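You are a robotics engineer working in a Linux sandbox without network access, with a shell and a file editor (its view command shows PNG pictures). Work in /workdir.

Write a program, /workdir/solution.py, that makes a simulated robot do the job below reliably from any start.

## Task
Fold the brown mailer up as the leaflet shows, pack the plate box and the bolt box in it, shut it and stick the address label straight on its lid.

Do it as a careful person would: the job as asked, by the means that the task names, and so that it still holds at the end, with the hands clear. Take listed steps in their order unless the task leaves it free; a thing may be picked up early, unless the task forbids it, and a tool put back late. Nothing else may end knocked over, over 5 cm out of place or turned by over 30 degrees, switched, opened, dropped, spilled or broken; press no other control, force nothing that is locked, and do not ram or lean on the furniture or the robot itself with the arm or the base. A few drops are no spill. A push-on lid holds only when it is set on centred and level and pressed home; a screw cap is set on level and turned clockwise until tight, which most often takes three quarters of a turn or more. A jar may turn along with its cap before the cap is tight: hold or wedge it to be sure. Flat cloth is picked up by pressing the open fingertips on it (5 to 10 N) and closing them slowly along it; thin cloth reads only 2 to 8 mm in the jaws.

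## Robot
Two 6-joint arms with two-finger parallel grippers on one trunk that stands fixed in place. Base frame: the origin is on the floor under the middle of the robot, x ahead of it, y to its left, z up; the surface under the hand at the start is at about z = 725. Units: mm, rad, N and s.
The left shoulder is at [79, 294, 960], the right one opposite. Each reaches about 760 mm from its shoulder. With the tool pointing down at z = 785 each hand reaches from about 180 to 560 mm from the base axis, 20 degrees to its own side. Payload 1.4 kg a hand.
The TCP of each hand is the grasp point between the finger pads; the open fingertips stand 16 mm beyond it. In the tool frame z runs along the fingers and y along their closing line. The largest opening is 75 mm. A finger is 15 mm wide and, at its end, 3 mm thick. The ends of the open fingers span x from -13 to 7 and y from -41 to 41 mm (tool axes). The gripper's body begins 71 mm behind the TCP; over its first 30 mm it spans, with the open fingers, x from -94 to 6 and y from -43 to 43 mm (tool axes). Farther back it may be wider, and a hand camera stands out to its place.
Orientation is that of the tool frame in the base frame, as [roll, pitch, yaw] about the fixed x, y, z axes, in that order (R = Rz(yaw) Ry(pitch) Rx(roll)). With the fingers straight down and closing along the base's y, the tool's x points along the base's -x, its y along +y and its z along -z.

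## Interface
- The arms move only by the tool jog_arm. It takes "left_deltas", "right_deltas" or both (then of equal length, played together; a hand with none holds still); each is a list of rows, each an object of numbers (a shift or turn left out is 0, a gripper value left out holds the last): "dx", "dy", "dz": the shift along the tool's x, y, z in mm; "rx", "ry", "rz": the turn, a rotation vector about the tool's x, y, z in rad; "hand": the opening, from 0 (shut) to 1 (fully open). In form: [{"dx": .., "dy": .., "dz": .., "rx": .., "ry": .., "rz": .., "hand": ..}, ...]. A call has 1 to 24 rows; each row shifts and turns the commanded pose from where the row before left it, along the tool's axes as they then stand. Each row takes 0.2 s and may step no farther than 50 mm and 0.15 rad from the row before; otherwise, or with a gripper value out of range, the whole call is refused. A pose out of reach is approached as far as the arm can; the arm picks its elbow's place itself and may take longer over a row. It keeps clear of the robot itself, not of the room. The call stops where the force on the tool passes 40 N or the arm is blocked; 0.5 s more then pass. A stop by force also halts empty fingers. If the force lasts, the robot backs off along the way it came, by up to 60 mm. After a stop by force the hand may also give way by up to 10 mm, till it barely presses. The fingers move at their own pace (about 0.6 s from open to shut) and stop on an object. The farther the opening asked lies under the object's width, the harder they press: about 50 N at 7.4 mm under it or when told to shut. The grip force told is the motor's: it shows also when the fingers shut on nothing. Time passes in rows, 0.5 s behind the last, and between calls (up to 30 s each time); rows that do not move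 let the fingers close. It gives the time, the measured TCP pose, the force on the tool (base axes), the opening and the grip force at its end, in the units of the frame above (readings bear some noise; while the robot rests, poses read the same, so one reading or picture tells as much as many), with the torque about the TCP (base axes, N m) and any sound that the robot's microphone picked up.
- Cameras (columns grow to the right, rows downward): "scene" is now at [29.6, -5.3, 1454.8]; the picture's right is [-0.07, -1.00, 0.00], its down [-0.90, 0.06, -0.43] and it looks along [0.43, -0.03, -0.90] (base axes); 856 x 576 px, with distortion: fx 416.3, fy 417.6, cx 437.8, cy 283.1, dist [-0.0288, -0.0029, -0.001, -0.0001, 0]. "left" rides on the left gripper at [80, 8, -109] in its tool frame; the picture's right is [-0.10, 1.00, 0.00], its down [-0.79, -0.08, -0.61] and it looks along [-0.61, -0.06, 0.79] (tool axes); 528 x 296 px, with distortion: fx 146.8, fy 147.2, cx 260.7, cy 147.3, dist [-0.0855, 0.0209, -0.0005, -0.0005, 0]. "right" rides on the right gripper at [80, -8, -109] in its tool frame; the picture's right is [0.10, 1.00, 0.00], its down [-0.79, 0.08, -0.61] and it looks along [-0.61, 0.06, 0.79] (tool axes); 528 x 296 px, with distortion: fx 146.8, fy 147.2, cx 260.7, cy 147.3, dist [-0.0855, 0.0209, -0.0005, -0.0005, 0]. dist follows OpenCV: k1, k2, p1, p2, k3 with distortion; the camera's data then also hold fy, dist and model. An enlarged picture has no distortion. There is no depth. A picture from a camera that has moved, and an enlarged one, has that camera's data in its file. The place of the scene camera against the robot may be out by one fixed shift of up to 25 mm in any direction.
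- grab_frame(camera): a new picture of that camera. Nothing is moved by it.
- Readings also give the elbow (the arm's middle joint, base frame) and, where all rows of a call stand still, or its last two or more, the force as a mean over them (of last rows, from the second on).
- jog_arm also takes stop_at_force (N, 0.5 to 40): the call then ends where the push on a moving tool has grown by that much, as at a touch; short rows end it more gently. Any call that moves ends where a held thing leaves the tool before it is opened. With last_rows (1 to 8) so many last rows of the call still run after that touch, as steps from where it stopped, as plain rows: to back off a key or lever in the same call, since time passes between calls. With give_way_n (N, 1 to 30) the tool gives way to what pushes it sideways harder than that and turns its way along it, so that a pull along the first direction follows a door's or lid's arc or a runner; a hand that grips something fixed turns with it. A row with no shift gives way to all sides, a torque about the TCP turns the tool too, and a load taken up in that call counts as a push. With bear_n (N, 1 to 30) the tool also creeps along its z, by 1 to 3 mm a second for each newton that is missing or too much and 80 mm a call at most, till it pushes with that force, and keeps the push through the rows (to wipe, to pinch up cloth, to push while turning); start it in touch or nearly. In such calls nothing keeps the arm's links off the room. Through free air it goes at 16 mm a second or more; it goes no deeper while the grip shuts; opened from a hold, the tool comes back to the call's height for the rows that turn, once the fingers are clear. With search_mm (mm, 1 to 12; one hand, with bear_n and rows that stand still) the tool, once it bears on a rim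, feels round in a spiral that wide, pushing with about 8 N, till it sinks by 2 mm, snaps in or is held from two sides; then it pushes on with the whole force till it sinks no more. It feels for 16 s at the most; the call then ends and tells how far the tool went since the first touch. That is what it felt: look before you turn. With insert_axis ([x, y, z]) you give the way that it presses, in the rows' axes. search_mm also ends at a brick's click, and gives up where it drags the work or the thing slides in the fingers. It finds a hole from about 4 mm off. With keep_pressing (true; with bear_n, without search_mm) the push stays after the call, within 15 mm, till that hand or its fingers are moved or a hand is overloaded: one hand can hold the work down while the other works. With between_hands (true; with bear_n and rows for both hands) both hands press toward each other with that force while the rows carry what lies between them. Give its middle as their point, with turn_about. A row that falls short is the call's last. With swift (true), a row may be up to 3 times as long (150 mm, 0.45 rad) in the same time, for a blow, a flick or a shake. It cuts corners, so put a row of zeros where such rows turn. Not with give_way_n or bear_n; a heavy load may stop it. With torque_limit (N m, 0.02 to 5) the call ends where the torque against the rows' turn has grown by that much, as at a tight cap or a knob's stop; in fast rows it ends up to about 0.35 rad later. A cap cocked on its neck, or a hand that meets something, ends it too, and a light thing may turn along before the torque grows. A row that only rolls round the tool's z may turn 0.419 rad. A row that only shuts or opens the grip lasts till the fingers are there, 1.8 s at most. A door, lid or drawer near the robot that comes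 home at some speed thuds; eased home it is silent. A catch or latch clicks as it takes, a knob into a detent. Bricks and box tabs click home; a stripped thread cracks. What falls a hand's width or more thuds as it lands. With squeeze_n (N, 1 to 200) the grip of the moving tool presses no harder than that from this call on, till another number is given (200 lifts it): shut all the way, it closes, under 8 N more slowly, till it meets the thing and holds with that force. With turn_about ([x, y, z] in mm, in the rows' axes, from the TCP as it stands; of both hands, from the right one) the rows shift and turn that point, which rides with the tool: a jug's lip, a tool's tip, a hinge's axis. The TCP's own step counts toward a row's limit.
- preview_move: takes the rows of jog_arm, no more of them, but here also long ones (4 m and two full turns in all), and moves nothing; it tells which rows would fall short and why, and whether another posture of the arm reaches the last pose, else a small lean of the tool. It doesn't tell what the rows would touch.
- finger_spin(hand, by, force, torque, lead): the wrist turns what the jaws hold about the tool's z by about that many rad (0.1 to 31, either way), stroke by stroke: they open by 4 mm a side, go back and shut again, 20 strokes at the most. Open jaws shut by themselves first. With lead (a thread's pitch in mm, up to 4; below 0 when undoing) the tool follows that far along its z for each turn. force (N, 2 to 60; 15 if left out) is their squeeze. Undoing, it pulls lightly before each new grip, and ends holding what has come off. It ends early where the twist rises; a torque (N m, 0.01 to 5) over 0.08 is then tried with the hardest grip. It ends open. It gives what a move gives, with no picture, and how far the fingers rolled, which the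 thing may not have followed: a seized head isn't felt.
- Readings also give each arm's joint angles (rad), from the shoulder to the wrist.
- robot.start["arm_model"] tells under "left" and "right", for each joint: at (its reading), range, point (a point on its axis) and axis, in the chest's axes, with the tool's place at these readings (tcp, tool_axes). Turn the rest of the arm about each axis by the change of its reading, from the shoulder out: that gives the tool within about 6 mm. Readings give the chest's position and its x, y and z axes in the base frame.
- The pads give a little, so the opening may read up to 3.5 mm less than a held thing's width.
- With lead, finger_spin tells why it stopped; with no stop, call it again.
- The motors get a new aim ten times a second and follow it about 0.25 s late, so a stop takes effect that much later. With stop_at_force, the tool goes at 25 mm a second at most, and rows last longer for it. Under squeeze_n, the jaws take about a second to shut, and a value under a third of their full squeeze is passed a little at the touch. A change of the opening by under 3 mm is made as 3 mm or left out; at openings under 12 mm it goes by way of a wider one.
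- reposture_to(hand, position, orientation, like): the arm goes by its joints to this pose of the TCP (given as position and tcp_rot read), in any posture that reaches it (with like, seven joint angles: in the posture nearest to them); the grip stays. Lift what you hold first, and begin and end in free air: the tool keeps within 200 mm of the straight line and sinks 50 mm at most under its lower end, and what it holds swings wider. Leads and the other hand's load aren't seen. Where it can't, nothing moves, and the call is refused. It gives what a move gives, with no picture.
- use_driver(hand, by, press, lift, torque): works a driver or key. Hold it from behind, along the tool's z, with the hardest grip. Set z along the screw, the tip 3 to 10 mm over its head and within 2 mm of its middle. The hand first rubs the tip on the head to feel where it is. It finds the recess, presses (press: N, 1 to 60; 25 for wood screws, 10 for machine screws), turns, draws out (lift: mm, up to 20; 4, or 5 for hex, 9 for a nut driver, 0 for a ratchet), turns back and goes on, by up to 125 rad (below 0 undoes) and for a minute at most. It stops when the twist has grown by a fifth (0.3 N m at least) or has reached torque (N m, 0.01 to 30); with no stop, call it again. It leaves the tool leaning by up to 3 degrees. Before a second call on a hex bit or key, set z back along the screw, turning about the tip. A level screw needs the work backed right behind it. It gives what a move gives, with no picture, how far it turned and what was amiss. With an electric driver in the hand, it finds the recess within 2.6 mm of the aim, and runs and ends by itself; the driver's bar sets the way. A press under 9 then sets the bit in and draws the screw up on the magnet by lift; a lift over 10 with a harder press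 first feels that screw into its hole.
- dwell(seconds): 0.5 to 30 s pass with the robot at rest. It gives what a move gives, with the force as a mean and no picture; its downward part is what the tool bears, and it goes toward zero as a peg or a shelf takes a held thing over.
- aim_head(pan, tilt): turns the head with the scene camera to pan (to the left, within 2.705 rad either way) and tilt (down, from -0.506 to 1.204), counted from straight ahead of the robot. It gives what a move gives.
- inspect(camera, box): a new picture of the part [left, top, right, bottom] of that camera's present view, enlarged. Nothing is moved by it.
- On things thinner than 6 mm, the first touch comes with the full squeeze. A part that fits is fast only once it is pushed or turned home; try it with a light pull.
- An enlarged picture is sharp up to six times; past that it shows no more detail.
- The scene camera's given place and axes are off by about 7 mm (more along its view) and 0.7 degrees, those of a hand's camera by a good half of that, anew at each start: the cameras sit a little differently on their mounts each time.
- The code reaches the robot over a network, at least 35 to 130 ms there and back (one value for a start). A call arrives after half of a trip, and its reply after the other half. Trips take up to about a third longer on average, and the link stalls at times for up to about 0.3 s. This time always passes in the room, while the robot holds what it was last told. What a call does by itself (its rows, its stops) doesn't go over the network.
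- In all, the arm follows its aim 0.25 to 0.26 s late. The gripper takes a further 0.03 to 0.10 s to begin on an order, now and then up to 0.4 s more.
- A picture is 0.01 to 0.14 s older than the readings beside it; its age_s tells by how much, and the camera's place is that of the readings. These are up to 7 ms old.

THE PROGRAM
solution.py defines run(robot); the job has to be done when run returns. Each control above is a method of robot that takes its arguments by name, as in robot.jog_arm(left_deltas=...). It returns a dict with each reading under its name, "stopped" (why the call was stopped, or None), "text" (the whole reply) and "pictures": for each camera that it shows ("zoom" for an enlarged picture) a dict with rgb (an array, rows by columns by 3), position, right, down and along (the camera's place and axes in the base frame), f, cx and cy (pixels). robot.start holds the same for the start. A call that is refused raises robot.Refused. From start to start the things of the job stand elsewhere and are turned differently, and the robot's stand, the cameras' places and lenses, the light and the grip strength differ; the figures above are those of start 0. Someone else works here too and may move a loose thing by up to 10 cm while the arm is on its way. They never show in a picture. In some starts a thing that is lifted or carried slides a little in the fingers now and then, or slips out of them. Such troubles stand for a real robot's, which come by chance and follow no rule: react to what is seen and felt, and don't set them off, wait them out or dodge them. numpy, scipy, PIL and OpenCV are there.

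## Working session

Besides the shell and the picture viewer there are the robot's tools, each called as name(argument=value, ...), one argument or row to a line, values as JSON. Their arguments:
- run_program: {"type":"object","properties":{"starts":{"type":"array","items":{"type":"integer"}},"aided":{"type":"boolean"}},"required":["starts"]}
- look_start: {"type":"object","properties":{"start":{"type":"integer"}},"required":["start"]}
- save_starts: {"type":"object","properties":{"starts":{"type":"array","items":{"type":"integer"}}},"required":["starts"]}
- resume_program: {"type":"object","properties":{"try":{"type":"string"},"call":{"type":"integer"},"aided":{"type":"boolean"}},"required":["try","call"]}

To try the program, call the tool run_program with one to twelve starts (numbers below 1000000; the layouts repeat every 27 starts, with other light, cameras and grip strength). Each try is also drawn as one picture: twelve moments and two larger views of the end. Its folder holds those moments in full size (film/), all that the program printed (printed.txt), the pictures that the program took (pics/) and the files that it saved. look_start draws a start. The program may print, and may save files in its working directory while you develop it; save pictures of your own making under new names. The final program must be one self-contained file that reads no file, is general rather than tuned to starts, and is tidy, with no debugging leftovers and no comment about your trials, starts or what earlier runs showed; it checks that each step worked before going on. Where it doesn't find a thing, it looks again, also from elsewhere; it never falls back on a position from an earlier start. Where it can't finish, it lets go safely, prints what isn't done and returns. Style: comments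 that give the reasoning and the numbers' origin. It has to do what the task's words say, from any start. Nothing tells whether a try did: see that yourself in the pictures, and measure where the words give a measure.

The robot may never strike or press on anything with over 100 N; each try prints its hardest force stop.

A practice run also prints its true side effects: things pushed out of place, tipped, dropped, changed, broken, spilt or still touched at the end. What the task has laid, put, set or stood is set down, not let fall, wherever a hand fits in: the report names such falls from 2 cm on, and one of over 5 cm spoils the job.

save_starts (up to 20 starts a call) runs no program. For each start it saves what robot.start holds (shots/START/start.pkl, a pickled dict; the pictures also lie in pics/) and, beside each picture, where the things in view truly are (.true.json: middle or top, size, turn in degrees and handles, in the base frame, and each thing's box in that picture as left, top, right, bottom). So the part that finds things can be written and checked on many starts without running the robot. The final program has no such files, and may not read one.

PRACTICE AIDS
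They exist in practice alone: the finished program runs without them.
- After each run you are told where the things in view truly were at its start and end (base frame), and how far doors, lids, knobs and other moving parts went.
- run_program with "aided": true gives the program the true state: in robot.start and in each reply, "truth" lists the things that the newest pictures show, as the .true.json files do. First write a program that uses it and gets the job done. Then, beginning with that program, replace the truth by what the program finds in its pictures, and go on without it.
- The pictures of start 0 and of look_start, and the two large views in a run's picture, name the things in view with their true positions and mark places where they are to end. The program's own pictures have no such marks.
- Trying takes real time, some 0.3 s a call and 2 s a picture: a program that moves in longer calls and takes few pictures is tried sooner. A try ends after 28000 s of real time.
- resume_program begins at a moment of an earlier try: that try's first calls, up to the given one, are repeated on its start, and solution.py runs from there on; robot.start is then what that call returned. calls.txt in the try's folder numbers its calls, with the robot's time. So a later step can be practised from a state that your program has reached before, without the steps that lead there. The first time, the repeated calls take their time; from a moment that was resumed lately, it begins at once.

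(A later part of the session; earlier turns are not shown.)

```bash
cd /workdir && cat src/s_steps.py src/z_run.py; cat whole.py; cat devlayer.py
```

```text
    # ------------------------------------------------------------ the steps and their checks

    def recover(self):
        """Opens the hands a little, backs them out along their fingers and upwards, and parks them."""
        for tries_left in (2, 1, 0):
            try:
                for hand in sorted(HANDS, key=lambda h: h == self.holding):
                    here = self.rig.here(hand).moved(0, min(self.rig.opening(hand) + 14, OPEN))
                    ways = [[here.moved(-back * here.R[:, 2]), here.moved(up * UP - back * here.R[:, 2])]
                            for back, up in ((35, 45), (35, 15), (10, 45), (0, 30))]
                    way = max(ways, key=lambda way: min(self.reach(hand, way), 0.03))
                    # A hand at the end of its reach is left to `park`, which takes it back by its joints.
                    if tries_left and here.point[2] < self.table + 260 and np.linalg.norm(here.point - self.home(hand).point) > 40:
                        self.rig.go({hand: [here] * 3 + way * int(self.reach(hand, way) > -0.03)}, step=12, squeeze_n=200)
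                self.holding = None
                self.park()
                return
            except Blocked as reason:
                self.note(f"BLOCKED recover: {reason}")
                if not tries_left:
                    raise GiveUp("an arm is stuck") from None

    def review(self, *doubts, place=(6, 2)):
        """Measures the mailer anew, and searches for it if it is not where it was."""
        before = self.mailer, self.angles
        options = [(self.look(*doubts, place=place), self.mailer, self.angles)]
        # Some 60 % or more of the outline are found where the mailer is, and 10 % by chance.
        for aside, enough in ((400, 0.6), (560, 0.35)):
            if max(option[0] for option in options) > enough:
                break
            self.release()
            self.park(aside)
            for shapes in itertools.product(*[(shapes[0], shapes[len(shapes) // 2], shapes[-1]) for shapes in doubts[:1]]):
                self.mailer, self.angles = before[0], {**before[1], **dict(*shapes)}
                self.mailer = self.search(self.view("scene"))[0]
                options.append((self.look(*doubts, place=(15, 4)), self.mailer, self.angles))
                if options[-1][0] > 0.7:
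                    break
        matched, self.mailer, self.angles = max(options, key=lambda option: option[0])
        if matched < 0.35:
            raise GiveUp("the mailer is not to be seen")

    def ensure(self, what, done, step, *doubts, tries=4):
        """Takes `step` till a look at the mailer shows that it is `done`."""
        for count in range(tries + 1):
            if done():
                return
            if count == tries:
                raise GiveUp(what)
            self.begun(what, count)
            try:
                step()
                self.park()
            except Blocked as reason:
                self.note(f"BLOCKED {what}: {reason}")
                self.trace("blocked", "left")
                self.recover()
            self.review(*doubts)

    def persist(self, step):
        """Takes up a step again if a move between its checked parts was stopped. What is done is not redone."""
        for _ in range(3):
            try:
                return step()
            except Blocked as reason:
                self.note(f"BLOCKED step: {reason}")
                trouble = str(reason)
                self.recover()
        raise GiveUp(trouble)

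    def finish(self):
        """Leaves the hands clear."""
        try:
            self.release()
            self.park()
        except Blocked:
            with contextlib.suppress(GiveUp):
                self.recover()

    def begun(self, what, count):
        pass

    def get_ready(self):
        for seed in (1, 2, 3):
            self.park()
            self.find_mailer()
            self.note_room()
            if self.calibrate(seed):
                self.look()
                self.note_room()
                return
        raise GiveUp("the hands' cameras do not show the mailer")

    def note_room(self):
        view = self.view("scene")
        self.edge, self.things["leaflet"] = locate_edge(view, self.table), locate_leaflet(view, self.table)
        self.survey(list(SIZES))
        self.park()

    def within(self, low, high, crease):
        return lambda: low <= self.bent(crease) <= high

    def fold_walls(self):
        # The inner side walls can be pried only while nothing else stands in the hand's way.
        for hand in HANDS:
            inner = f"{hand} inner"
            pries = [Pry(hand, crease(inner, {}), 61, way * AWAY, lean) for lean in (22, 40) for way in (1, -1)]
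            self.ensure(f"the {hand} side does not come off the table", lambda: self.raised(inner), lambda: self.start_flap(inner, pries, 0), tries=6)
        self.ensure("the front wall does not stand", self.within(66, 110, "front"), self.fold_front, sweep("front", 0, 100, 10), tries=6)
        self.ensure("the back wall does not stand", self.within(66, 110, "back"), self.fold_back, sweep("back", 0, 100, 10),
                    *[sweep(f"{hand} wing", -20, 40) for hand in HANDS], *[sweep(f"{hand} back ear", -40, 20) for hand in HANDS], tries=6)

    def fold_side(self, hand):
        move, wing = SideRoll(hand), f"{hand} wing"
        walls = [sweep(wall, 60, 100, 10) for wall in ("back", "front")]

        def attempt():
            ears = together(move.ear, self.handle() or move.stand)
            if min(self.bent(f"{hand} {wall} ear") for wall in ("back", "front")) < 72:
                self.arrange(together(ears, move.work) if self.best_place(together(ears, move.work))[1] > 5 else ears)
            for wall, shapes in zip(("back", "front"), walls):
                ear = f"{hand} {wall} ear"
                self.ensure(f"the {ear} is not folded in", self.within(72, 115, ear), lambda: self.fold_ear(hand, wall),
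                            sweep(ear, -40, 120), shapes, sweep(wing, -20, 60))
            for wall, shapes in zip(("back", "front"), walls):
                self.ensure(f"the {wall} wall has sunk", self.within(73, 115, wall), lambda: self.right_wall(hand, wall), shapes, sweep(wing, -20, 60))
            self.ensure(f"the {wing} is in the way", self.within(-40, 14, wing), lambda: self.flatten_wing(hand), sweep(wing, -20, 60))
            if not self.locked:
                self.release()
            self.begun(f"{hand} side roll", 0)
            self.close_side(hand)
        self.ensure(f"the {hand} side wall is not locked", lambda: hand in self.locked, attempt,
                    [move.shape(up, over) for up in (0, 25, 50, 70) for over in (25, 50, 80, 110, 140)], *walls, tries=5)

    def pack_boxes(self):
        for name in ("plate box", "bolt box"):
            self.ensure(f"the {name} is not packed", lambda: self.stowed(name), lambda: self.pack(name), tries=5)

    def shut(self):
        """Shuts the box at a place where the label can be laid on it too."""
        for hand in HANDS:
            wing = f"{hand} wing"
            self.ensure(f"the {wing} is not folded in", self.within(78, 110, wing), lambda: self.fold_wing(hand), sweep(wing, -20, 120))
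        shutting = together(TuckFold(self.angles).work, LidFold({**self.angles, "tuck": 68}).work, {"right": [front_grip()]})
        self.arrange(*[together(shutting, grip.work) for grip in self.label_grips()])
        self.ensure("the tuck is not folded", lambda: self.bent("tuck") > 50, self.fold_tuck, sweep("lid", -30, 30, 10), sweep("tuck", 0, 100))
        self.ensure("the lid is not shut", lambda: self.bent("lid") > 70, self.fold_lid, sweep("lid", 0, 90, 10))
        self.press_lid()

    def press_lid(self):
        self.ensure("the lid does not stay shut", lambda: self.bent("lid") > 86, lambda: self.dab([vec(0, -35, 64)], 11), sweep("lid", 60, 90, 10))

    def label(self):
        self.ensure("the label is not on the lid", self.labelled, self.stick_label, tries=5)
        label, pressed = self.blocks["label"], []
        spots = [self.mailer.local(label(x, y, 0)) for y in (25, 0, -25) for x in (-30, 0, 30)]
        self.ensure("the label is not pressed on", lambda: pressed, lambda: pressed.append(self.dab(spots, 11)), sweep("lid", 70, 90, 10))
        self.press_lid()
        self.survey(["label"])
        # Straight, to a careful eye, is within 5 degrees.
        if abs(wrap(self.blocks["label"].yaw - self.mailer.yaw)) > 5:
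            raise GiveUp("the label does not lie straight")


def run(robot):
    job = Job(robot)
    steps = {"find the mailer": job.get_ready, "raise front and back wall": job.fold_walls,
             "fold the left side": lambda: job.fold_side("left"), "fold the right side": lambda: job.fold_side("right"),
             "pack the boxes": job.pack_boxes, "shut the box": job.shut, "stick the label on": job.label}
    for count, step in enumerate(steps.values()):
        try:
            job.persist(step)
        except GiveUp as reason:
            print(f"Stopped because {reason}. Not done: {', '.join(list(steps)[count:])}.")
            break
    job.finish()
@guarded
def run(robot):
    job = begin(robot); TRACE[0] = 0; WATCH[:] = ['plate box', 'bolt box', 'address label']
    for step in (job.get_ready, job.fold_walls, lambda: job.fold_side('left'), lambda: job.fold_side('right'), job.pack_boxes, job.shut, job.label):
        job.persist(step)
    job.finish()
    job.snap('done')

# ================= development layer =================
import os, sys, json, pickle, time
sys.path.insert(0, '/workdir')
import dev
from dev import log
np.set_printoptions(precision=0, suppress=True, linewidth=200)
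Job.dry = 'DRY' in os.environ
TRUTH = {}
SHORT = {'front wall': 'front', 'back wall': 'back', 'outer wall': 'outer', 'wall top': 'top', 'inner wall': 'inner', 'lid wing': 'wing', 'tuck flap': 'tuck'}
def pname(n):
    n = n.replace('brown mailer ', '')
    for a, b in SHORT.items(): n = n.replace(a, b)
    return n
def sname(n): return pname(n).replace('left ', 'L').replace('right ', 'R').replace('front ear', 'fe').replace('back ear', 'be')
class Counted:
    def __init__(s, robot): s._r = robot; s.n = 0; s.start = robot.start; s.Refused = robot.Refused; s.take(robot.start)
    def take(s, r):
        for t in r.get('truth') or []: TRUTH[t['name']] = t
        if r.get('truth'): LAST[0] = r['truth']
        if 'zoom' in (r.get('pictures') or {}): PICS[0] = r['pictures']['zoom']
    def __getattr__(s, k):
        f = getattr(s._r, k)
        def g(*a, **kw):
            r = f(*a, **kw); s.n += 1; s.take(r); return r
        return g
VERB = [0]; SEEN = {}
def vlog(*a):
    with open('verbose.txt', 'a') as f: print(re.sub(r' +', ' ', ' '.join(map(str, a)).replace('. ', ' ').replace('.]', ']').replace('[ ', '[')), file=f)
def log(*a): dev.log(*a); vlog(*a)
def moved():
    out = [f"{sname(n)}={t['now']:.0f}" for n, t in sorted(TRUTH.items()) if 'now' in t and abs(t['now'] - SEEN.get(n, 0)) > 1.5 and not SEEN.update({n: t['now']})]
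    t = TRUTH.get('brown mailer')
    if t:
        v = np.r_[t['centre'], 2 * t['yaw']]
        if np.abs(v - SEEN.get('m', 0)).max() > 2.5: SEEN['m'] = v; out.append(f"M{np.array(t['centre'])}{t['yaw']:.0f}")
    return '| ' + ' '.join(out) if out else ''
_jog = Rig.call
def jog(s, control, **kw):
    _jog(s, control, **kw); r = s.reading
    if control != 'jog_arm' and 'click' not in r['text']: return
    extra = [l for l in r['text'].split('\n') if l and not l.startswith(('left_', 'right_', 'chest', 'time', 'head', 'left joints', 'right joints'))]
    extra = [e for e in extra if not e.startswith('stops so far')]
    if extra: log(f"{r['time_s']:.0f}s", *[e[:200] for e in extra])
    if r.get('stopped') and 'held thing' not in r['stopped']:
        vlog('   STOP', *[f"{h[0]} F{s.force(h)} T{np.array(r[h + '_wrist_torque']) * 10} q{np.degrees(r[h + '_joint angles'])} m{s.margin(h, *s.pose(h)):.2f}" for h in HANDS], str({k: v for k, v in kw.items() if 'deltas' not in k}))
Rig.call = jog
_go = Rig.go
def go(s, paths, **kw):
    ln = sys._getframe(1); ln = ln.f_back if ln.f_code.co_name in ('play', 'touch', 'press') else ln
    where = f"{ln.f_code.co_name}:{ln.f_lineno}"
    if Job.dry:
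        for h, path in paths.items():
            path = path if isinstance(path, list) else [path]
            m = s.margin(h, *stack(path)).min()
            cm = [s.arms[h].command(a) for a in path]
            mc = s.margin(h, np.array([c[0] for c in cm]), np.array([c[1] for c in cm])).min()
            g = min(gap(arm_balls(s.arms[h], *c, a.opening or 0), arm_balls(s.arms[OTHER[h]], *s.commanded[OTHER[h]], s.opening(OTHER[h]))) for a, c in zip(path, cm)) if h == list(paths)[0] else 99
            if min(m, mc) < 0.08 or g < 15: log('WARN', where, h, f'margin {m:.2f} cmd {mc:.2f} gap {g:.0f}')
    if Job.dry and JOB.mailer is not None and ln.f_code.co_name != 'travel':
        for h, path in paths.items():
            if h == JOB.holding: continue
            path = path if isinstance(path, list) else [path]
            for a in path:
                c, r = s.balls(h, a, a.opening if a.opening is not None else s.opening(h)); far = np.linalg.norm(c - a.point, axis=1) > 50
                for n, cloud in JOB.things.items():
                    d = (cKDTree(cloud).query(c)[0] - r).min()
                    if d < 10: log('NEAR', where, h, n, f'{d:.0f}', JOB.mailer.local(a.point))
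                for n in PANELS:
                    d = (cKDTree(JOB.mailer(card_points(JOB.angles, [n]))).query(c[far])[0] - r[far]).min()
                    if d < 6: log('NEAR', where, h, n, f'{d:.0f}', JOB.mailer.local(a.point))
    _go(s, paths, **kw)
    if not Job.dry and JOB.mailer is not None:
        vlog(f"{s.reading['time_s']:.0f}s {where}", *[f"{h[0]} e{JOB.mailer.R.T @ (s.tip(h, s.aims[h].at) - s.aims[h].point)} F{JOB.mailer.R.T @ s.force(h)} w{s.opening(h):.0f}/{s.reading[h + '_gripper_force']:.0f}" + (f" lag{s.commanded[h][0] - s.read(h)[0]}{np.degrees(rotvec(s.commanded[h][1] @ s.read(h)[1].T))} q{np.degrees(s.reading[h + '_joint angles'])}" if VERB[0] > 1 else '') for h in HANDS if h in paths or h == JOB.holding], moved())
Rig.go = go
def note(s, *t): log('  ', *t)
Job.note = note
STRIP = []; DEC = [0]; ONLY = ['']
def addstrip(rgb, tag):
    im = cv2.resize(np.ascontiguousarray(rgb[:, :, ::-1]), (480, 323), interpolation=cv2.INTER_AREA)
    im = (255 * (im / 255.) ** 0.7).astype('uint8'); cv2.putText(im, f'{len(STRIP)} {tag}', (5, 22), 0, 0.7, (0, 255, 255), 2); STRIP.append(im)
    k = (len(STRIP) - 1) // 12 * 12; L = STRIP[k:]; L = L + [im * 0] * (-len(L) % 4)
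    cv2.imwrite(f'strip{k // 12}.jpg', np.vstack([np.hstack(L[i:i + 4]) for i in range(0, len(L), 4)]))
def snap(s, tag='', at=(0, 0, 50), half=120, cam='scene', box=None):
    if s.dry: return
    if cam == 'scene':
        if not hasattr(s, '_scene'): s._scene = s.robot.grab_frame(camera='scene')['pictures']['scene']
        u, v = dev.project(s._scene, s.mailer(*at))[0]; hv = half * 576 / 856
        u = np.clip(u, half, 856 - half); v = np.clip(v, hv, 575 - hv); box = [u - half, v - hv, u + half, v + hv]
    r = s.robot.inspect(camera=cam, box=[int(b) for b in box]) if box is not None else s.robot.grab_frame(camera=cam)
    addstrip(r['pictures']['zoom' if box is not None else cam]['rgb'], tag); tr = r.get('truth') or []
    log(f"SNAP {len(STRIP) - 1} {s.rig.reading['time_s']:.0f}s {tag}:", *sorted(f"{sname(t['name'])}={t['now']:.{DEC[0]}f}" for t in tr if 'now' in t and abs(t['now']) > 1.5 and re.search(ONLY[0], t['name'])),
        *[f"| {t['centre']} yaw {t['yaw']:.0f} tilt {t['tilt']}" for t in tr if t['name'] == 'brown mailer'],
        *[f"| {t['name'][:5]} {Frame(TRUTH['brown mailer']['centre'], TRUTH['brown mailer']['yaw']).local(t['centre'])} {wrap(2 * (t['yaw'] - TRUTH['brown mailer']['yaw'])) / 2:.1f} t{t.get('tilt')}" for t in tr if t['name'] in WATCH])
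WATCH = []
Job.snap = snap
def block(centre, yaw, size):
    g = np.meshgrid(*[np.linspace(-a / 2, a / 2, int(a / 12) + 2) for a in size])
    return Frame(centre, yaw)(np.stack(g, -1).reshape(-1, 3))
def true_look(s, fresh=True):
    if s.dry and s.mailer is not None: return
    if fresh and not s.dry: s.robot.grab_frame(camera='scene')
    t = TRUTH['brown mailer']; s.mailer = Frame([*t['centre'][:2], 725.], t['yaw'])
    for k in ('plate box', 'bolt box'):
        if k in TRUTH: t = TRUTH[k]; s.things[k] = block(t['centre'], t['yaw'], t['size'])
    if 'address label' in TRUTH and 'feeder' not in s.things:
        t = TRUTH['address label']; f = Frame([*t['centre'][:2], 762], t['yaw'])
        s.things['feeder'] = np.vstack([block(f(0, 46, 0), f.yaw, (120, 118, 75)), block(f(0, 0, 38), f.yaw, (90, 75, 1))])
    for n, t in TRUTH.items():
        if 'now' in t: s.angles[pname(n)] = t['now']
def shift(job, hand, spot, goal, n=8):
    a = job.mailer
    job.slide(hand, spot, [Frame(a.origin + (goal.origin - a.origin) * t, a.yaw + wrap(goal.yaw - a.yaw) * t) for t in np.linspace(0, 1, n)[1:]])
def begin(robot, state=None):
    global JOB
    robot = Counted(robot); robot.start = dict(robot.start)
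    if 'arm_model' not in robot.start: robot.start['arm_model'] = pickle.load(open('/workdir/shots/0/start.pkl', 'rb'))['arm_model']
    if 'scene' not in robot.start.get('pictures', {}) or 'left' not in robot.start['pictures']: robot.start['pictures'] = pickle.load(open('/workdir/shots/0/start.pkl', 'rb'))['pictures']
    JOB = job = Job(robot); job.base_calls = 0; job.gauge = None
    if state:
        d = pickle.load(open(state, 'rb'))
        job.rig.commanded = d['cmd']; job.rig.aims = {h: Aim(*a) for h, a in d['aims'].items()}; job.mailer = Frame(*d['mailer']); job.angles = d['angles']; job.things = d['things']; job.blocks = {k: Block(*v) for k, v in d.get('blocks', {}).items()}; job.base_calls = d['n']; job.holding = d.get('holding'); job.edge = d.get('edge', 0); job.packed = d.get('packed', set()); job.tried = d.get("tried", []); job.locked = d.get('locked', {h for h in HANDS if job.bent(f'{h} outer', f'{h} top', f'{h} inner') > 250})
        for h, e in d.get('errors', {}).items(): job.rig.arms[h].errors = e
        job.scene_error = d.get('scene_error', job.scene_error); job.scene = d.get('scene', job.scene); job.rig.mounts = d.get('mounts', job.rig.mounts); job.gauge = d.get('gauge')
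        for k, v in d['truth'].items(): TRUTH.setdefault(k, v)
        if Job.dry: robot._r.set(d['cmd'], d['open'])
    return job
def mark(job, name, quiet=False):
    n = job.base_calls + job.robot.n
    pickle.dump(dict(cmd=job.rig.commanded, aims={h: (a.point, a.R, a.opening, a.force, a.at) for h, a in job.rig.aims.items()}, mailer=(job.mailer.origin, job.mailer.yaw),
                     angles=job.angles, things=job.things, blocks={k: (b.centre, b.R, b.size) for k, b in job.blocks.items()}, n=n, holding=job.holding, edge=job.edge, packed=job.packed, tried=job.tried, locked=job.locked, errors={h: job.rig.arms[h].errors for h in HANDS}, scene_error=job.scene_error, scene=job.scene, mounts=job.rig.mounts, gauge=job.gauge, truth=TRUTH, open={h: job.rig.opening(h) for h in HANDS}), open(f'{name}.pkl', 'wb'))
    open('marks.txt', 'a').write(f'{name} {n}\n')
def overlay(job, view, card, tag=''):
    im = np.ascontiguousarray(view.rgb.astype('uint8')); k = 960 / im.shape[1]; im = cv2.resize(im, None, fx=k, fy=k, interpolation=cv2.INTER_CUBIC)
    keep, points, pixels, normals, on = card.rim(view)
    for p, o in zip(pixels, on): cv2.circle(im, tuple(np.round(((p + .5) * k - .5) * 8).astype(int)), 12, (0, 0, 255) if o else (255, 0, 0), -1, cv2.LINE_AA, 3)
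    addstrip(im, tag)
LOOKS = [0]
def shown(job, view, card, doubts):
    T = {pname(t['name']): t['now'] for t in LAST[0] if 'now' in t}
    if SHOW[0] > 1 or (SHOW[0] and doubts): overlay(job, view, card, job.what)
    log('      true/seen', *[f"{sname(n)}={T[n]:.0f}/{card.angles[n]:.0f}{'!' if abs(T[n] - card.angles[n]) > 9 else ''}" for n in sorted(T) if abs(T[n] - job.told.get(n, 0)) > 2.5 or abs(T[n] - card.angles[n]) > 9],
        *[f"| err {card.frame.origin[:2] - t['centre'][:2]} {wrap(card.frame.yaw - t['yaw']):.1f}" for t in LAST[0] if t['name'] == 'brown mailer'])
    job.told = {**job.told, **T}; LOOKS[0] += 1
    pickle.dump(dict(png=cv2.imencode('.png', PICS[0]['rgb'])[1], pic={k: v for k, v in PICS[0].items() if k != 'rgb'}, balls=view.balls, error=job.scene_error, mailer=(job.mailer.origin, job.mailer.yaw),
                     prior=job.angles, doubts=doubts, truth=T, what=job.what, place=[(t['centre'], t['yaw']) for t in LAST[0] if t['name'] == 'brown mailer']), open(f'look{LOOKS[0]:02d}.pkl', 'wb'))
Job.told = {}; Job.what = ''; PICS = [None]
def begun(job, what, count):
    job.what = re.sub('^the | is not| does not', '', what)[:22]
    log(f"== {job.rig.reading['time_s']:.0f}s {job.what}{' RETRY' * bool(count)}")
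    if not count and not job.dry: mark(job, re.sub(' ', '_', job.what), quiet=True)
Job.begun = begun
SHOW = [1]; LAST = [[]]
Job.shown = shown
_look = Job.look
Job.look = lambda s, *a, **k: 1.0 if s.dry else _look(s, *a, **k)
def true_things(job):
    m, a = job.mailer, dict(job.angles); job.mailer = None; true_look(job, False)
    if m is not None: job.mailer, job.angles = m, a
def tr(job, tag, hand='left', cam=True):
    r = job.rig.reading
    tag = f"{tag} w{r[hand + '_gripper_width']:.0f} F{job.mailer.R.T @ job.rig.force(hand)}"
    if cam: job.snap(tag, cam=hand, box=[170, 90, 360, 218])
    else: job.snap(tag)

TRACE = [1]
Job.trace = lambda job, tag, hand: tr(job, tag, hand, TRACE[0] == 2) if TRACE[0] else None
if Job.dry:
    _pose = Rig.pose
    Rig.pose = lambda s, h: (s.aims[h].tcp, s.aims[h].R) if hasattr(s, 'aims') else _pose(s, h)
def home(job): job.park()
def guarded(f):
    def run(robot):
        if Job.dry: return f(robot)
        t0 = time.time()
        try: f(robot)
        except Exception as e:
            import traceback
            log('CRASH', repr(e)[:200], *[f'{t.name}:{t.lineno}' for t in traceback.extract_tb(e.__traceback__)][1:])
            try: JOB.snap('crash')
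            except Exception: pass
        log(f'END real {time.time() - t0:.0f}s cpu {time.process_time():.0f}s sim {JOB.rig.reading["time_s"]:.0f}s calls {JOB.robot.n}')
    return run

def seen_block(job, view, block):
    if not SHOW[0] or job.dry: return
    im = np.ascontiguousarray(view.rgb.astype('uint8')); k = 960 / im.shape[1]; im = cv2.resize(im, None, fx=k, fy=k, interpolation=cv2.INTER_CUBIC)
    for p in block.rim(view)[1]: cv2.circle(im, tuple(np.round(((p + .5) * k - .5) * 8).astype(int)), 12, (255, 0, 0), -1, cv2.LINE_AA, 3)
    addstrip(im, 'block')
Job.seen_block = seen_block
if Job.dry:
    fit_block = lambda view, name, block, *a: (block, 1.0, 1.0)
    def dry_sight(job, names, camera='scene'):
        for n in names:
            t = TRUTH['address label' if n == 'label' else n]
            if n not in job.blocks: job.remember(n, Block(t['centre'], yawed(t['yaw']), SIZES[n]))
            if n == 'label' and n not in job.things: job.remember(n, Block(job.mailer(LABEL_SPOT), job.mailer.R, SIZES[n]))
        return []
    Job.sight = dry_sight
    def dry_find(job):
        t = TRUTH['brown mailer']; job.mailer = Frame([*t['centre'][:2], 725.], t['yaw'])
    Job.find_mailer = dry_find
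    Job.calibrate = lambda job, seed: True
    _edge = locate_edge
    def locate_leaflet(view, z):
        e = _edge(view, z); f = TRUTH['address label']['centre']; y1 = np.clip(f[1] + 250, -150, 50)
        P = np.array([(e + 440, y, z + h) for y in np.arange(y1 - 420, y1, 10) for h in (0, 40, 80)] + [(x, y1, z + h) for x in np.arange(e + 440, 900, 10) for h in (0, 40, 80)])
        return P[cKDTree(JOB.mailer(card_points({}))).query(P)[0] > 25]

def truepose(job, hand):
    view = job.view(hand); eye, R0 = view.eye.copy(), view.R.copy()
    card, found, cov = fit_card([view], Card(job.mailer, job.angles), {"camera": (8, 3)}, (25, 16, 12, 8, 5, 4, 3, 3))
    Q = view.R @ R0.T; p, R = job.rig.pose(hand)
    return view.eye + Q @ (p - eye), Q @ R, share(found), view, card
```

```bash
cd /workdir && cat src/m_job.py
```

```text
# ---------------------------------------------------------------- the job

# Where fingertips may stand on the card: x from, to, y from, to.
BASE = (-100, 100, -58, 58)
FLAPS = {"left": (-168, -110, -58, 58), "right": (110, 168, -58, 58)}


def stack(aims):
    return np.array([a.tcp for a in aims]), np.array([a.R for a in aims])


def together(*works):
    return {hand: sum((work.get(hand, []) for work in works), []) for hand in HANDS if any(hand in work for work in works)}


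def apart(a, b):
    """How far two frames differ (mm), with a degree as the 2 mm that it makes at the box's corners."""
    return np.linalg.norm(a.origin - b.origin) + 2 * abs(wrap(a.yaw - b.yaw))


def sweep(name, low, high, step=20):
    return [{name: angle} for angle in np.arange(low, high + 1, step)]


class Job:
    def __init__(self, robot):
        self.robot, self.rig = robot, Rig(robot)
        self.table, self.edge = 725.0, 0.0
        self.mailer, self.angles = None, dict.fromkeys(CREASES, np.float64(0))
        self.blocks, self.things = {}, {}
        self.holding, self.locked, self.packed, self.tried = None, set(), set(), []
        self.scene, self.scene_error = robot.start["pictures"]["scene"], (np.eye(3), np.zeros(3))

    # ------------------------------------------------------------ looking

    def view(self, camera, points=None, hidden_by=None):
        """A new picture; with `points` an enlarged one of the part that shows them."""
        rig = self.rig
        error = self.scene_error if camera == "scene" else rig.camera_error(camera, rig.read(camera))
        balls = [rig.balls(h, rig.here(h)) for h in HANDS]
        balls = np.vstack([b[0] for b in balls]), np.concatenate([b[1] for b in balls])
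        if points is None:
            picture = self.robot.grab_frame(camera=camera)["pictures"][camera]
            self.scene = picture if camera == "scene" else self.scene
        else:
            whole = View(self.scene, balls, error)
            pixels = whole.project(points)
            low, high = np.maximum(pixels.min(0) - 20, 0), np.minimum(pixels.max(0) + 20, whole.size - 1)
            picture = self.robot.inspect(camera=camera, box=[int(v) for v in (*low, *high)])["pictures"]["zoom"]
        return View(picture, balls, error, hidden_by)

    def search(self, view):
        """Searches the whole view for the mailer, first within 60 degrees of its last turn; a shut box only
        there, as it looks the same either way round. Gives its place and the share of its outline that shows."""
        turns = [] if self.mailer is None else [self.mailer.yaw + np.arange(-60, 61, 4)]
        best = None, -1
        for yaws in turns + [range(-180, 180, 4)] * int(self.bent("lid") < 45):
            card = Card(locate_card(view, self.angles, self.table, yaws), self.angles)
            card, found, _ = fit_card([view], card, {"place": (15, 4), "camera": (3, 0.3)}, (8, 6, 4, 3, 3))
            self.note(f"search {share(found):.2f} {card.frame.origin} {card.frame.yaw:.0f}")
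            best = max(best, (card.frame, share(found)), key=lambda option: option[1])
            if best[1] > 0.5:
                break
        return best

    def find_mailer(self):
        """Searches with the hands out of the way, and with the head turned otherwise if that is not enough."""
        for pan, tilt in ((0.08, 1.05), (0.08, 0.9), (-0.3, 1.05), (0.45, 1.05)):
            self.robot.aim_head(pan=pan, tilt=tilt)
            frame, matched = self.search(self.view("scene"))
            if matched > 0.5:
                self.mailer = frame
                return
        raise GiveUp("the mailer is not to be seen")

    def approach(self, hand, aim):
        """Takes the hand to an aim in the mailer's frame. A mailer that no hand holds may be moved meanwhile."""
        self.travel(hand, aim.placed(self.mailer))
        if self.holding or self.dry:
            return
        view = self.view("scene")
        here = share(fit_card([view], Card(self.mailer, self.angles), {"place": (1.5, 0.5)}, (3, 3))[1])
        self.note(f"approach {here:.2f}")
        if here < 0.6:
            frame, there = self.search(view)
            if there > here + 0.15 and apart(frame, self.mailer) > 8:
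                self.mailer = frame
                raise Blocked("the mailer has been moved")

    def look(self, *doubts, place=(6, 2)):
        """Measures the mailer anew. Each doubt is a list of shapes that some creases may have by now;
        `place` says how far (mm, degrees) it may have moved. Gives the share of its outline that was found."""
        region = self.mailer(np.vstack([card_points({**self.angles, **shape}) for shapes in ([{}], *doubts) for shape in shapes]))
        view = self.view("scene", np.vstack([region + 20 * way for way in np.r_[np.eye(3), -np.eye(3)][[0, 1, 3, 4]]]))
        slack = {"place": place, "camera": (0.7, 0.1), **{name: 2.5 for name in CREASES if name not in locked_shape(self.locked)}}
        card, found, _ = fit_card([view], Card(self.mailer, self.angles), slack, (40, 30, 20, 12, 8, 5, 4, 4))
        for shapes in doubts:
            card = likeliest(view, card, shapes)
        if doubts:
            card, found, _ = fit_card([view], card, {**slack, "place": (3, 1)}, (8, 5, 4, 4))
        self.note(f"look share {share(found):.2f} moved {self.mailer.local(card.frame.origin)[:2]} {card.frame.yaw - self.mailer.yaw:.1f}")
        self.shown(view, card, doubts)
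        self.mailer, self.angles = card.frame, {**card.angles, **locked_shape(self.locked)}
        return share(found)

    def shown(self, view, card, doubts):
        pass

    def viewpoints(self, hand, count, seed):
        """Poses over the blank whose pictures show much of its outline, with the wrist as varied as can be."""
        random, tree, outline = np.random.default_rng(seed), self.obstacles(), self.mailer(card_points({}))
        options = []
        while len(options) < 150:
            R = pointing(random.uniform(-180, 180), random.uniform(0, 55), random.uniform(-180, 180))
            aim = Aim(self.mailer(random.uniform(-200, 200), random.uniform(-130, 250), random.uniform(60, 140)), R, 0)
            # The hand's camera sits 80 mm out and 109 mm back, and looks 38 degrees across the fingers.
            sight = unit(outline - aim.tcp - R @ vec(80, 0, -109)) @ R
            shown = (np.abs(sight @ vec(0.79, 0, 0.61)) < 0.85 * (sight @ vec(-0.61, 0, 0.79))) & (sight[:, 0] > -0.85)
            if shown.mean() > 0.55 and self.reach(hand, [aim]) > 0.2 and self.clearance(hand, [aim], tree)[0] > 50:
                options.append(aim)
        joints = self.rig.arms[hand].solve(*stack(options))[0]
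        chosen = [int(np.argmax([a.point[2] - 200 * a.R[2, 2] for a in options]))]
        while len(chosen) < count:
            chosen.append(np.linalg.norm(joints[:, None] - joints[chosen], axis=2).min(1).argmax())
        return [options[chosen[0]]] + [options[i] for i in sorted(chosen[1:], key=lambda i: joints[i, 5])]

    def calibrate(self, seed):
        """Lets each hand look at the flat blank and touch it. Tells whether the blank lay still meanwhile."""
        calibration, first = Calibration(self.rig, self.mailer), self.mailer
        for hand in HANDS:
            count = 0
            for aim in self.viewpoints(hand, 8, seed):
                self.travel(hand, aim)
                self.rig.wait(0.5)
                view = self.view(hand)
                _, found, covariance = fit_card([view], Card(self.mailer, {}), {"camera": (15, 5)}, (25, 25, 16, 12, 8, 5, 4, 3, 3))
                if share(found) > 0.65:
                    misses = calibration.add_view(hand, view, covariance[-6:, -6:])
                    self.mailer, count = calibration.frame(), count + 1
            if count < 5:
                return False
            # Pictures leave some doubt how far the camera is behind the fingertips; a touch settles it.
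            spots = [(x, 0) for x in range(-200, 201, 25)] + [(x, y) for x in (-70, 0, 70) for y in range(-90, 271, 30)]
            spot = max((Aim(self.mailer(x, y, CARD), pointing(0, 0, 180), 0) for x, y in spots),
                       key=lambda a: min(self.reach(hand, [a]), (a.point[0] - self.edge) / 100))
            self.travel(hand, spot.moved(25 * UP))
            self.rig.touch(hand, spot)
            misses = calibration.add_touch(hand)
            self.mailer = calibration.frame()
            self.let_go(hand)
            self.park()
        if apart(self.search(self.view("scene"))[0], first) > 5:
            return False
        view = self.view("scene", self.mailer(card_points({})))
        found = fit_card([view], Card(self.mailer, {}), {"camera": (15, 1)}, (40, 30, 16, 12, 8, 5, 4, 3, 3))[1]
        self.scene_error = view.error()
        self.note(f"calibrated misses {misses * 10} scene {share(found):.2f} {view.eye - view.told[0]} {calibration.found * 10}")
        return True

    # ------------------------------------------------------------ getting about

    def obstacles(self, card=True):
        clouds = list(self.things.values()) + ([self.mailer(card_points(self.angles))] if card and self.mailer is not None else [])
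        return cKDTree(np.vstack(clouds + [np.zeros(3)]))

    def clearance(self, hand, aims, tree, table=True):
        """For each aim the arm's least distance from things, table, robot and other arm."""
        opening = self.rig.opening(hand) if aims[-1].opening is None else aims[-1].opening
        centres, radii = balls = arm_balls(self.rig.arms[hand], *stack(aims), opening)
        free = np.minimum(tree.query(centres)[0] - 3, centres[..., 2] - self.table + 20 * (not table)) - radii
        return np.minimum(free.min(-1), gap(balls, self.rig.balls(OTHER[hand])) - 15)

    def reach(self, hand, aims):
        return self.rig.margin(hand, *stack(aims)).min()

    def room(self, hand, aims, names):
        """How much room (mm) aims in the mailer's frame leave to things and to the named panels.
        The distance from the arm's limits counts too, with 100 mm for a radian."""
        arm, aims = self.rig.arms[hand], [a.placed(self.mailer) for a in aims]
        tree = cKDTree(np.vstack([self.mailer(card_points(self.angles, names)), *self.things.values()]))
        commands = map(np.array, zip(*[arm.command(a) for a in aims]))
        balls = [arm_balls(arm, a.tcp, a.R, a.opening) for a in aims]
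        free = min((tree.query(centres)[0] - radii).min() for centres, radii in balls)
        return min(free, 100 * self.reach(hand, aims), 100 * self.rig.margin(hand, *commands).min())

    def home(self, hand, aside=400):
        return Aim(vec(300, -SIDE[hand] * aside, self.table + 230), pointing(0, 10, 180), self.rig.aims[hand].opening)

    def park(self, aside=400):
        """Takes the hands that hold nothing to the sides, where they hide nothing."""
        for hand in HANDS:
            if hand != self.holding:
                self.travel(hand, self.home(hand, aside))

    def travel(self, hand, goal):
        """Takes a hand that is clear of everything to `goal`. Where something is in the way, three
        waypoints (near the start, halfway, near the goal) are shifted at random till it is passed."""
        rig, random = self.rig, np.random.default_rng(0)
        if np.linalg.norm(goal.point - rig.aims[hand].point) < 1 and np.allclose(goal.R, rig.aims[hand].R):
            return
        tree = self.obstacles()
        start = Aim(rig.aims[hand].point, rig.aims[hand].R, goal.opening, at=rig.aims[hand].at)
        need = min(20, self.clearance(hand, [start, goal], tree).min() - 1)
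        margin = min(0.06, self.reach(hand, [start, goal]) - 0.01)
        direct = rig.glide(hand, start, goal)
        anchors = start, direct[(len(direct) - 1) // 2], goal

        def rate(shifts):
            stops = [start] + [a.moved(shift) for a, shift in zip(anchors, shifts) if shift.any()] + [goal]
            path = [a for one, two in zip(stops, stops[1:]) for a in rig.glide(hand, one, two)]
            lack = np.maximum(need - self.clearance(hand, path, tree), 0) + 300 * np.maximum(margin - rig.margin(hand, *stack(path)), 0)
            return lack.sum() + 3 * lack.max() + 0.01 * np.abs(shifts).sum(), lack.max(), shifts, path
        best = rate(np.zeros((3, 3)))
        for attempt in range(400):
            if best[1] < 0.5 + attempt / 100:
                break
            change = random.normal((0, 0, 0.5), 1, (3, 3)) * random.choice((10, 30, 60)) * (random.random((3, 1)) < 0.6)
            best = min(best, rate(best[2] * (random.random() > 0.1) + change), key=lambda option: option[0])
        self.note(f"travel {hand} attempt {attempt} lack {best[1]:.0f} need {need:.0f}")
        rig.go({hand: best[3]}, step=45, swing=0.145)
        # In free air a hand whose command is known comes within 4 mm of its aim.
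        if hand in rig.adrift or np.linalg.norm(rig.tip(hand, goal.at) - goal.point) > 8:
            self.note(f"reset {hand}")
            rig.reset(hand)
            rig.go({hand: goal})

    def note(self, *text):
        pass
```

```bash
cd /workdir && cat V; cat S; for d in runs/126_start*; do echo "== $d"; grep -n -B2 -A1 "STOP" $d/verbose.txt | grep -v '^--' | cut -c1-260 | head -12; done | head -150
```

```text
#!/bin/bash
# ./V run 'start regex' lines : compact verbose log from a match on
cd /workdir; d=runs/$1; [ -d $d ] || d=$(ls -d runs/$1* | head -1)
grep -v travel $d/verbose.txt | sed -E 's/ r e\[[^]]*\] F(\[[^]]*\]) w62[^ ]*/ r\1/; s/ l e\[[^]]*\] F(\[[^]]*\]) w62[^ ]*/ l\1/; s/^([0-9]+)s ([a-z_]+):[0-9]+/\1 \2/; s/\(the readings are from after the stop\); the commanded pose is now the measured one//; s/; the commanded pose is now the measured one//' | awk -v p="$2" '$0~p{f=1} f' | grep -vE "${X:-^\$}" | cut -c1-${W:-150} | head -${3:-40}
#!/usr/bin/env python3
# ./S 107 : short summary of all runs with that number
import sys,glob,re
for d in sorted(glob.glob(f'/workdir/runs/{sys.argv[1]}_*'),key=lambda d:int(d.split('start')[-1])):
    try: L=open(d+'/log.txt').read().split('\n')
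    except Exception: print(d,'no log'); continue
    out=[]; step=''
    for l in L:
        l=re.sub(r' +',' ',l.replace('. ',' ').replace('.]',']')).strip()
        if l.startswith('=='):
            step=' '.join(l.split()[1:6])
            if 'RETRY' in l: out.append('R:'+l[3:-6])
        elif 'BLOCKED' in l: out.append(f'B@{step.split(" ")[0]}:'+l.split(': ',1)[-1][:60] if ': ' in l else l)
        elif l.startswith(('CRASH','END')): out.append(l[:150])
        elif l.startswith('SNAP') and ('done' in l or 'crash' in l): out.append(re.sub(r'[LR](be|fe|inner|outer|top)=(8[4-9]|9[0-6]) ','',l)[:260])
        elif re.search('thud|crack|fell',l): out.append(l[:80])
    print(d.split('/')[-1],'|',' ; '.join(out))
== runs/126_start12
233-TRIAL {"k": 8, "frac": 0.8, "shift": -2.5, "close": [3.6, 1], "pull": 9, "rows": 2, "push": 16, "hand": "left", "seat": [68.2, 12.7], "end": [63.5, 9.3], "angle": 14.3}
234-403s stopped in row 1 (left hand): the force on the tool passed its limit at 40 N (the readings are from after the stop); the commanded pose is now the measured one
235: STOP l F[-1 -0 0] T[-0 0 0] q[30 38 0 114 6 60 -28] m1.02 r F[-3 -1 0] T[0 0 0] q[19 77 0 41 62 68 87] m0.18 {}
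236- BLOCKED the front wall does not stand: stopped in row 1 (left hand): the force on the tool passed its limit at 40 N (the readings are from after the stop); the commanded pose is now the measured one
633-1138s latch_side:2046 l e[4 2 0] F[1 1 14] w9/29 r e[-9 0 -3] F[-0 -1 21] w21/21 | Rbe=90 Rfe=90 Rinner=100 Rtop=80
634-1139s stopped in row 2 (right hand): the force on the tool passed its limit at 54 N (the readings are from after the stop); the commanded pose is now the measured one
635: STOP l F[-1 1 -0] T[-1 -0 0] q[ 7 30 0 149 -50 96 3] m0.46 r F[2 0 -0] T[0 -0 0] q[58 61 0 72 27 142 45] m0.62 {'squeeze_n': 200}
636- BLOCKED the right side wall is not locked: stopped in row 2 (right hand): the force on the tool passed its limit at 54 N (the readings are from after the stop); the commanded pose is now the measured one
== runs/126_start13
== runs/126_start18
== runs/126_start2
701-1245s pry:1834 l e[-0 0 -0] F[1 -1 20] w75/0 r e[2 -2 -1] F[-1 -2 16] w62/0 
702-1246s stopped in row 4 (right hand): the force on the tool passed its limit at 40 N (the readings are from after the stop); the commanded pose is now the measured one
703: STOP l F[0 1 1] T[-0 -0 -0] q[36 42 0 109 -6 78 -20] m1.14 r F[4 1 -0] T[0 0 1] q[16 82 0 39 54 54 101] m0.14 {'squeeze_n': 200}
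704- BLOCKED the front wall does not stand: stopped in row 4 (right hand): the force on the tool passed its limit at 40 N (the readings are from after the stop); the commanded pose is now the measured one
== runs/126_start21
248-471s trial:2871 l e[-1 -2 -1] F[1 2 15] w75/0 r e[1 -1 -2] F[1 2 16] w62/0 
249-472s stopped in row 5 (left hand): the force on the tool passed its limit at 40 N (the readings are from after the stop); the commanded pose is now the measured one
250: STOP l F[-1 0 1] T[-0 -0 0] q[28 32 0 130 -10 72 -31] m0.79 r F[-4 -2 1] T[1 0 -0] q[25 80 0 41 57 53 86] m0.16 {'squeeze_n': 200}
251- BLOCKED the front wall does not stand: stopped in row 5 (left hand): the force on the tool passed its limit at 40 N (the readings are from after the stop); the commanded pose is now the measured one
605-1120s latch_side:2046 l e[-3 -0 -0] F[-4 -4 29] w10/27 r e[-1 -1 -2] F[-1 1 20] w62/0 
606-1122s stopped in row 5 (left hand): the arm was blocked; the commanded pose is now the measured one
607: STOP l F[1 1 2] T[-6 2 -2] q[25 35 0 134 -33 114 18] m0.72 r F[-1 1 -0] T[0 0 0] q[39 54 0 78 36 80 -56] m0.91 {'squeeze_n': 32}
608-1137s latch_side:2046 l e[11 -1 -3] F[-4 -4 21] w10/34 r e[0 -0 -0] F[0 -1 0] w62/0 | front=83 Linner=109 Ltop=72 M[440 64 726]-87
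696-1292s latch_side:2046 l e[3 0 -1] F[2 0 12] w9/40 r e[-3 -1 -0] F[1 -2 24] w20/29 | Rinner=87 Rtop=81
697-1294s stopped in row 4 (right hand): the arm was blocked; the commanded pose is now the measured one
698: STOP l F[1 3 -2] T[-6 -1 -4] q[ 4 33 0 143 -44 91 -1] m0.56 r F[-2 -5 6] T[11 2 8] q[57 55 0 83 14 136 51] m0.73 {'squeeze_n': 32}
699-1310s heard: click, click
== runs/126_start23
132-235s draw:1776 l e[2 1 -2] F[3 -4 14] w0/43 r e[1 1 -4] F[4 6 11] w0/46 | M[442 96 727]-46
133-236s stopped in row 3 (right hand): the force on the tool passed its limit at 40 N (the readings are from after the stop); the commanded pose is now the measured one
134: STOP l F[-0 0 0] T[-0 0 -0] q[21 39 0 110 28 90 26] m0.98 r F[0 0 0] T[0 -0 -0] q[24 50 0 93 8 81 -18] m1.19 {}
135- BLOCKED arrange: stopped in row 3 (right hand): the force on the tool passed its limit at 40 N (the readings are from after the stop); the commanded pose is now the measured one
283-461s trial:2871 l e[0 -0 -0] F[0 -0 18] w75/0 r e[2 -1 -2] F[0 -1 16] w62/0 
284-463s stopped in row 5 (right hand): the force on the tool passed its limit at 40 N (the readings are from after the stop); the commanded pose is now the measured one
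285: STOP l F[-1 1 3] T[1 -1 0] q[23 24 0 144 -16 66 -41] m0.53 r F[0 -0 0] T[0 -0 0] q[29 73 0 50 53 69 103] m0.26 {'squeeze_n': 200}
286- BLOCKED the front wall does not stand: stopped in row 5 (right hand): the force on the tool passed its limit at 40 N (the readings are from after the stop); the commanded pose is now the measured one
== runs/126_start25
776-1311s latch_side:2046 l e[ 0 -10 -2] F[-1 -4 28] w9/20 r e[0 -0 -1] F[0 1 20] w62/0 | back=83 Ltop=62
777-1313s stopped in row 5 (left hand): the arm was blocked; the commanded pose is now the measured one
778: STOP l F[0 1 2] T[-4 2 -1] q[17 30 0 145 -43 105 5] m0.52 r F[1 1 0] T[0 -0 0] q[43 65 0 57 51 81 -46] m0.63 {'squeeze_n': 24}
779-1329s latch_side:2046 l e[8 -6 -5] F[-3 -5 27] w13/28 r e[0 -0 -0] F[-1 -0 0] w62/0 | Linner=111 Ltop=69 M[429 125 726]-93
781-1331s latch_side:2046 l e[11 -6 -2] F[-0 -8 34] w21/28 r e[0 -0 -0] F[-1 1 0] w62/0 | front=84 Linner=102 Ltop=79
782-1333s heard: click, click stopped in row 4 (left hand): the force on the tool passed its limit at 40 N (the readings are from after the stop); the commanded pose is now the measured one
783: STOP l F[-3 1 7] T[-9 7 -2] q[24 34 0 142 -43 121 -1] m0.58 r F[0 1 0] T[-0 0 0] q[43 65 0 57 51 81 -46] m0.64 {'squeeze_n': 24}
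784- BLOCKED the left side wall is not locked: stopped in row 4 (left hand): the force on the tool passed its limit at 40 N (the readings are from after the stop); the commanded pose is now the measured one
862-1485s latch_side:2046 l e[-0 -6 -5] F[1 4 11] w9/34 r e[-1 -0 -1] F[3 -4 22] w20/21 | Rinner=78 Rtop=86
863-1487s stopped in row 4 (right hand): the arm was blocked; the commanded pose is now the measured one
864: STOP l F[1 3 0] T[-2 1 0] q[14 28 0 142 -40 100 4] m0.58 r F[-3 -4 3] T[8 -2 4] q[50 50 0 93 6 133 38] m0.79 {'squeeze_n': 24}
865-1503s heard: click, click
== runs/126_start3
857-1441s roll_side:2006 l e[8 -4 6] F[-1 -4 6] w37/2 r e[1 0 -1] F[-1 1 19] w62/0 | Lfe=93 Linner=95
858-1443s stopped in row 3 (right hand): the force on the tool passed its limit at 40 N (the readings are from after the stop); the commanded pose is now the measured one
859: STOP l F[0 2 2] T[-5 -0 -2] q[41 33 0 122 -19 109 28] m0.93 r F[-0 -0 3] T[0 0 -0] q[20 33 0 122 14 69 -61] m0.93 {}
860- BLOCKED the left side wall is not locked: stopped in row 3 (right hand): the force on the tool passed its limit at 40 N (the readings are from after the stop); the commanded pose is now the measured one
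== runs/126_start4
1131-1843s latch_side:2046 l e[2 5 -0] F[2 4 15] w9/36 r e[-2 -1 -2] F[1 -4 22] w21/20 | Rfe=92 Rinner=68 Rtop=93
1132-1845s stopped in row 4 (right hand): the arm was blocked; the commanded pose is now the measured one
1133: STOP l F[3 1 0] T[-2 4 -0] q[-10 30 0 154 -52 92 -0] m0.37 r F[-0 -2 2] T[6 -1 3] q[59 67 0 58 16 128 30] m0.72 {'squeeze_n': 24}
1134-1861s heard: click, click
1135-1861s latch_side:2046 l e[-0 -0 -0] F[-1 3 0] w9/36 r e[-8 -1 -7] F[5 -4 20] w13/29 | Rbe=90 Rfe=90 Rinner=99 Rtop=81 M[401 264 726]-75
1136-1862s stopped in row 2 (right hand): the force on the tool passed its limit at 55 N (the readings are from after the stop); the commanded pose is now the measured one
1137: STOP l F[0 -1 3] T[-1 4 1] q[-11 30 0 154 -52 92 -0] m0.37 r F[0 2 0] T[0 0 0] q[59 73 0 48 26 129 28] m0.38 {'squeeze_n': 200}
1138- BLOCKED the right side wall is not locked: stopped in row 2 (right hand): the force on the tool passed its limit at 55 N (the readings are from after the stop); the commanded pose is now the measured one
== runs/126_start5
741-1236s latch_side:2046 l e[-3 -1 0] F[-2 -2 25] w9/31 r e[3 0 -3] F[1 1 18] w62/0 
742-1238s stopped in row 4 (left hand): the arm was blocked; the commanded pose is now the measured one
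743: STOP l F[1 -1 0] T[-4 1 0] q[34 33 0 133 -20 131 37] m0.74 r F[-1 0 1] T[1 0 -0] q[21 57 0 82 35 61 96] m0.39 {'squeeze_n': 32}
744-1252s latch_side:2046 l e[13 1 -3] F[-4 -3 18] w10/33 r e[2 1 -1] F[0 0 1] w62/0 | back=83 front=83 Linner=115 Ltop=65 M[441 54 726]-72
745-1254s stopped in row 4 (left hand): the arm was blocked; the commanded pose is now the measured one
746: STOP l F[-0 2 3] T[-8 -0 -2] q[35 36 0 126 -13 133 41] m0.79 r F[1 -0 -0] T[0 1 1] q[20 57 0 82 34 63 96] m0.39 {'squeeze_n': 32}
747-1270s stopped in row 12 (left hand): the arm was blocked; the commanded pose is now the measured one
748: STOP l F[-2 2 6] T[-11 -0 -6] q[35 37 0 122 -10 133 41] m0.80 r F[3 0 2] T[-1 1 2] q[20 57 0 82 33 63 96] m0.39 {'squeeze_n': 32}
749-1285s stopped in row 13 (left hand): the arm was blocked; the commanded pose is now the measured one
750: STOP l F[-0 1 3] T[-6 -1 -2] q[35 39 0 120 -9 132 42] m0.80 r F[1 0 2] T[-2 2 1] q[20 57 0 82 32 63 96] m0.39 {'squeeze_n': 32}
751-1300s latch_side:2039 l e[14 0 -2] F[3 -0 6] w9/10 r e[-0 -2 -0] F[0 -1 0] w62/0 | Linner=118 Ltop=61 M[445 47 726]-73
765-1322s latch_side:2046 l e[20 2 0] F[-5 -5 21] w9/36 r e[-0 -4 -0] F[0 0 1] w62/0 | Linner=104 Ltop=76
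== runs/126_start6
72-148s draw:1776 l e[4 -3 -4] F[4 -2 11] w0/36 r e[6 -6 -3] F[1 -6 12] w0/36 | M[502 72 726]88
73-149s stopped in row 5 (right hand): the force on the tool passed its limit at 40 N (the readings are from after the stop); the commanded pose is now the measured one
74: STOP l F[0 1 -0] T[-0 -1 0] q[19 56 0 75 31 83 -19] m0.99 r F[1 2 2] T[-0 -0 0] q[34 44 0 101 33 87 -54] m0.96 {}
75- BLOCKED arrange: stopped in row 5 (right hand): the force on the tool passed its limit at 40 N (the readings are from after the stop); the commanded pose is now the measured one
104-205s draw:1776 l e[17 8 -1] F[6 5 13] w0/40 r e[ 4 -11 -2] F[1 -7 10] w0/41 
105-206s stopped in row 5 (right hand): the force on the tool passed its limit at 40 N (the readings are from after the stop); the commanded pose is now the measured one
106: STOP l F[1 -1 1] T[0 0 0] q[31 57 0 76 17 105 33] m1.07 r F[1 1 0] T[0 -0 0] q[40 32 0 125 21 86 -48] m0.74 {}
107- BLOCKED arrange: stopped in row 5 (right hand): the force on the tool passed its limit at 40 N (the readings are from after the stop); the commanded pose is now the measured one
461-765s trial:2872 l e[-1 7 2] F[1 -5 14] w61/5 r e[5 3 -2] F[0 2 14] w62/0 
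462-766s stopped in row 3 (left hand): the force on the tool passed its limit at 40 N (the readings are from after the stop); the commanded pose is now the measured one
463: STOP l F[-0 -0 1] T[0 -1 0] q[25 34 0 123 -7 65 -25] m0.91 r F[-1 0 0] T[0 0 0] q[21 69 0 57 45 65 110] m0.14 {}
464- BLOCKED the front wall does not stand: stopped in row 3 (left hand): the force on the tool passed its limit at 40 N (the readings are from after the stop); the commanded pose is now the measured one
== runs/126_start7
702-1269s roll_side:2006 l e[4 3 1] F[0 1 16] w9/52 r e[7 -8 -8] F[2 -0 1] w38/0 | Rinner=120 Rtop=9
703-1272s stopped in row 4 (left hand): the arm was blocked; the commanded pose is now the measured one
704: STOP l F[0 -1 1] T[-1 0 0] q[16 31 0 146 -50 103 13] m0.50 r F[1 0 0] T[1 -0 0] q[48 43 0 104 -4 123 40] m0.95 {}
705- BLOCKED the right side wall is not locked: stopped in row 4 (left hand): the arm was blocked; the commanded pose is now the measured one
782-1412s recover:2497 l e[1 -5 -5] F[-1 -1 13] w9/37 r e[3 0 -3] F[-2 1 -3] w75/0 
783-1413s stopped in row 2 (left hand): the force on the tool passed its limit at 45 N (the readings are from after the stop); the commanded pose is now the measured one
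784: STOP l F[-0 0 -0] T[-0 -0 0] q[16 28 0 144 -37 99 13] m0.55 r F[1 -0 -1] T[-0 0 -0] q[41 17 0 129 -25 101 49] m0.79 {'squeeze_n': 200}
785- BLOCKED recover: stopped in row 2 (left hand): the force on the tool passed its limit at 45 N (the readings are from after the stop); the commanded pose is now the measured one
```

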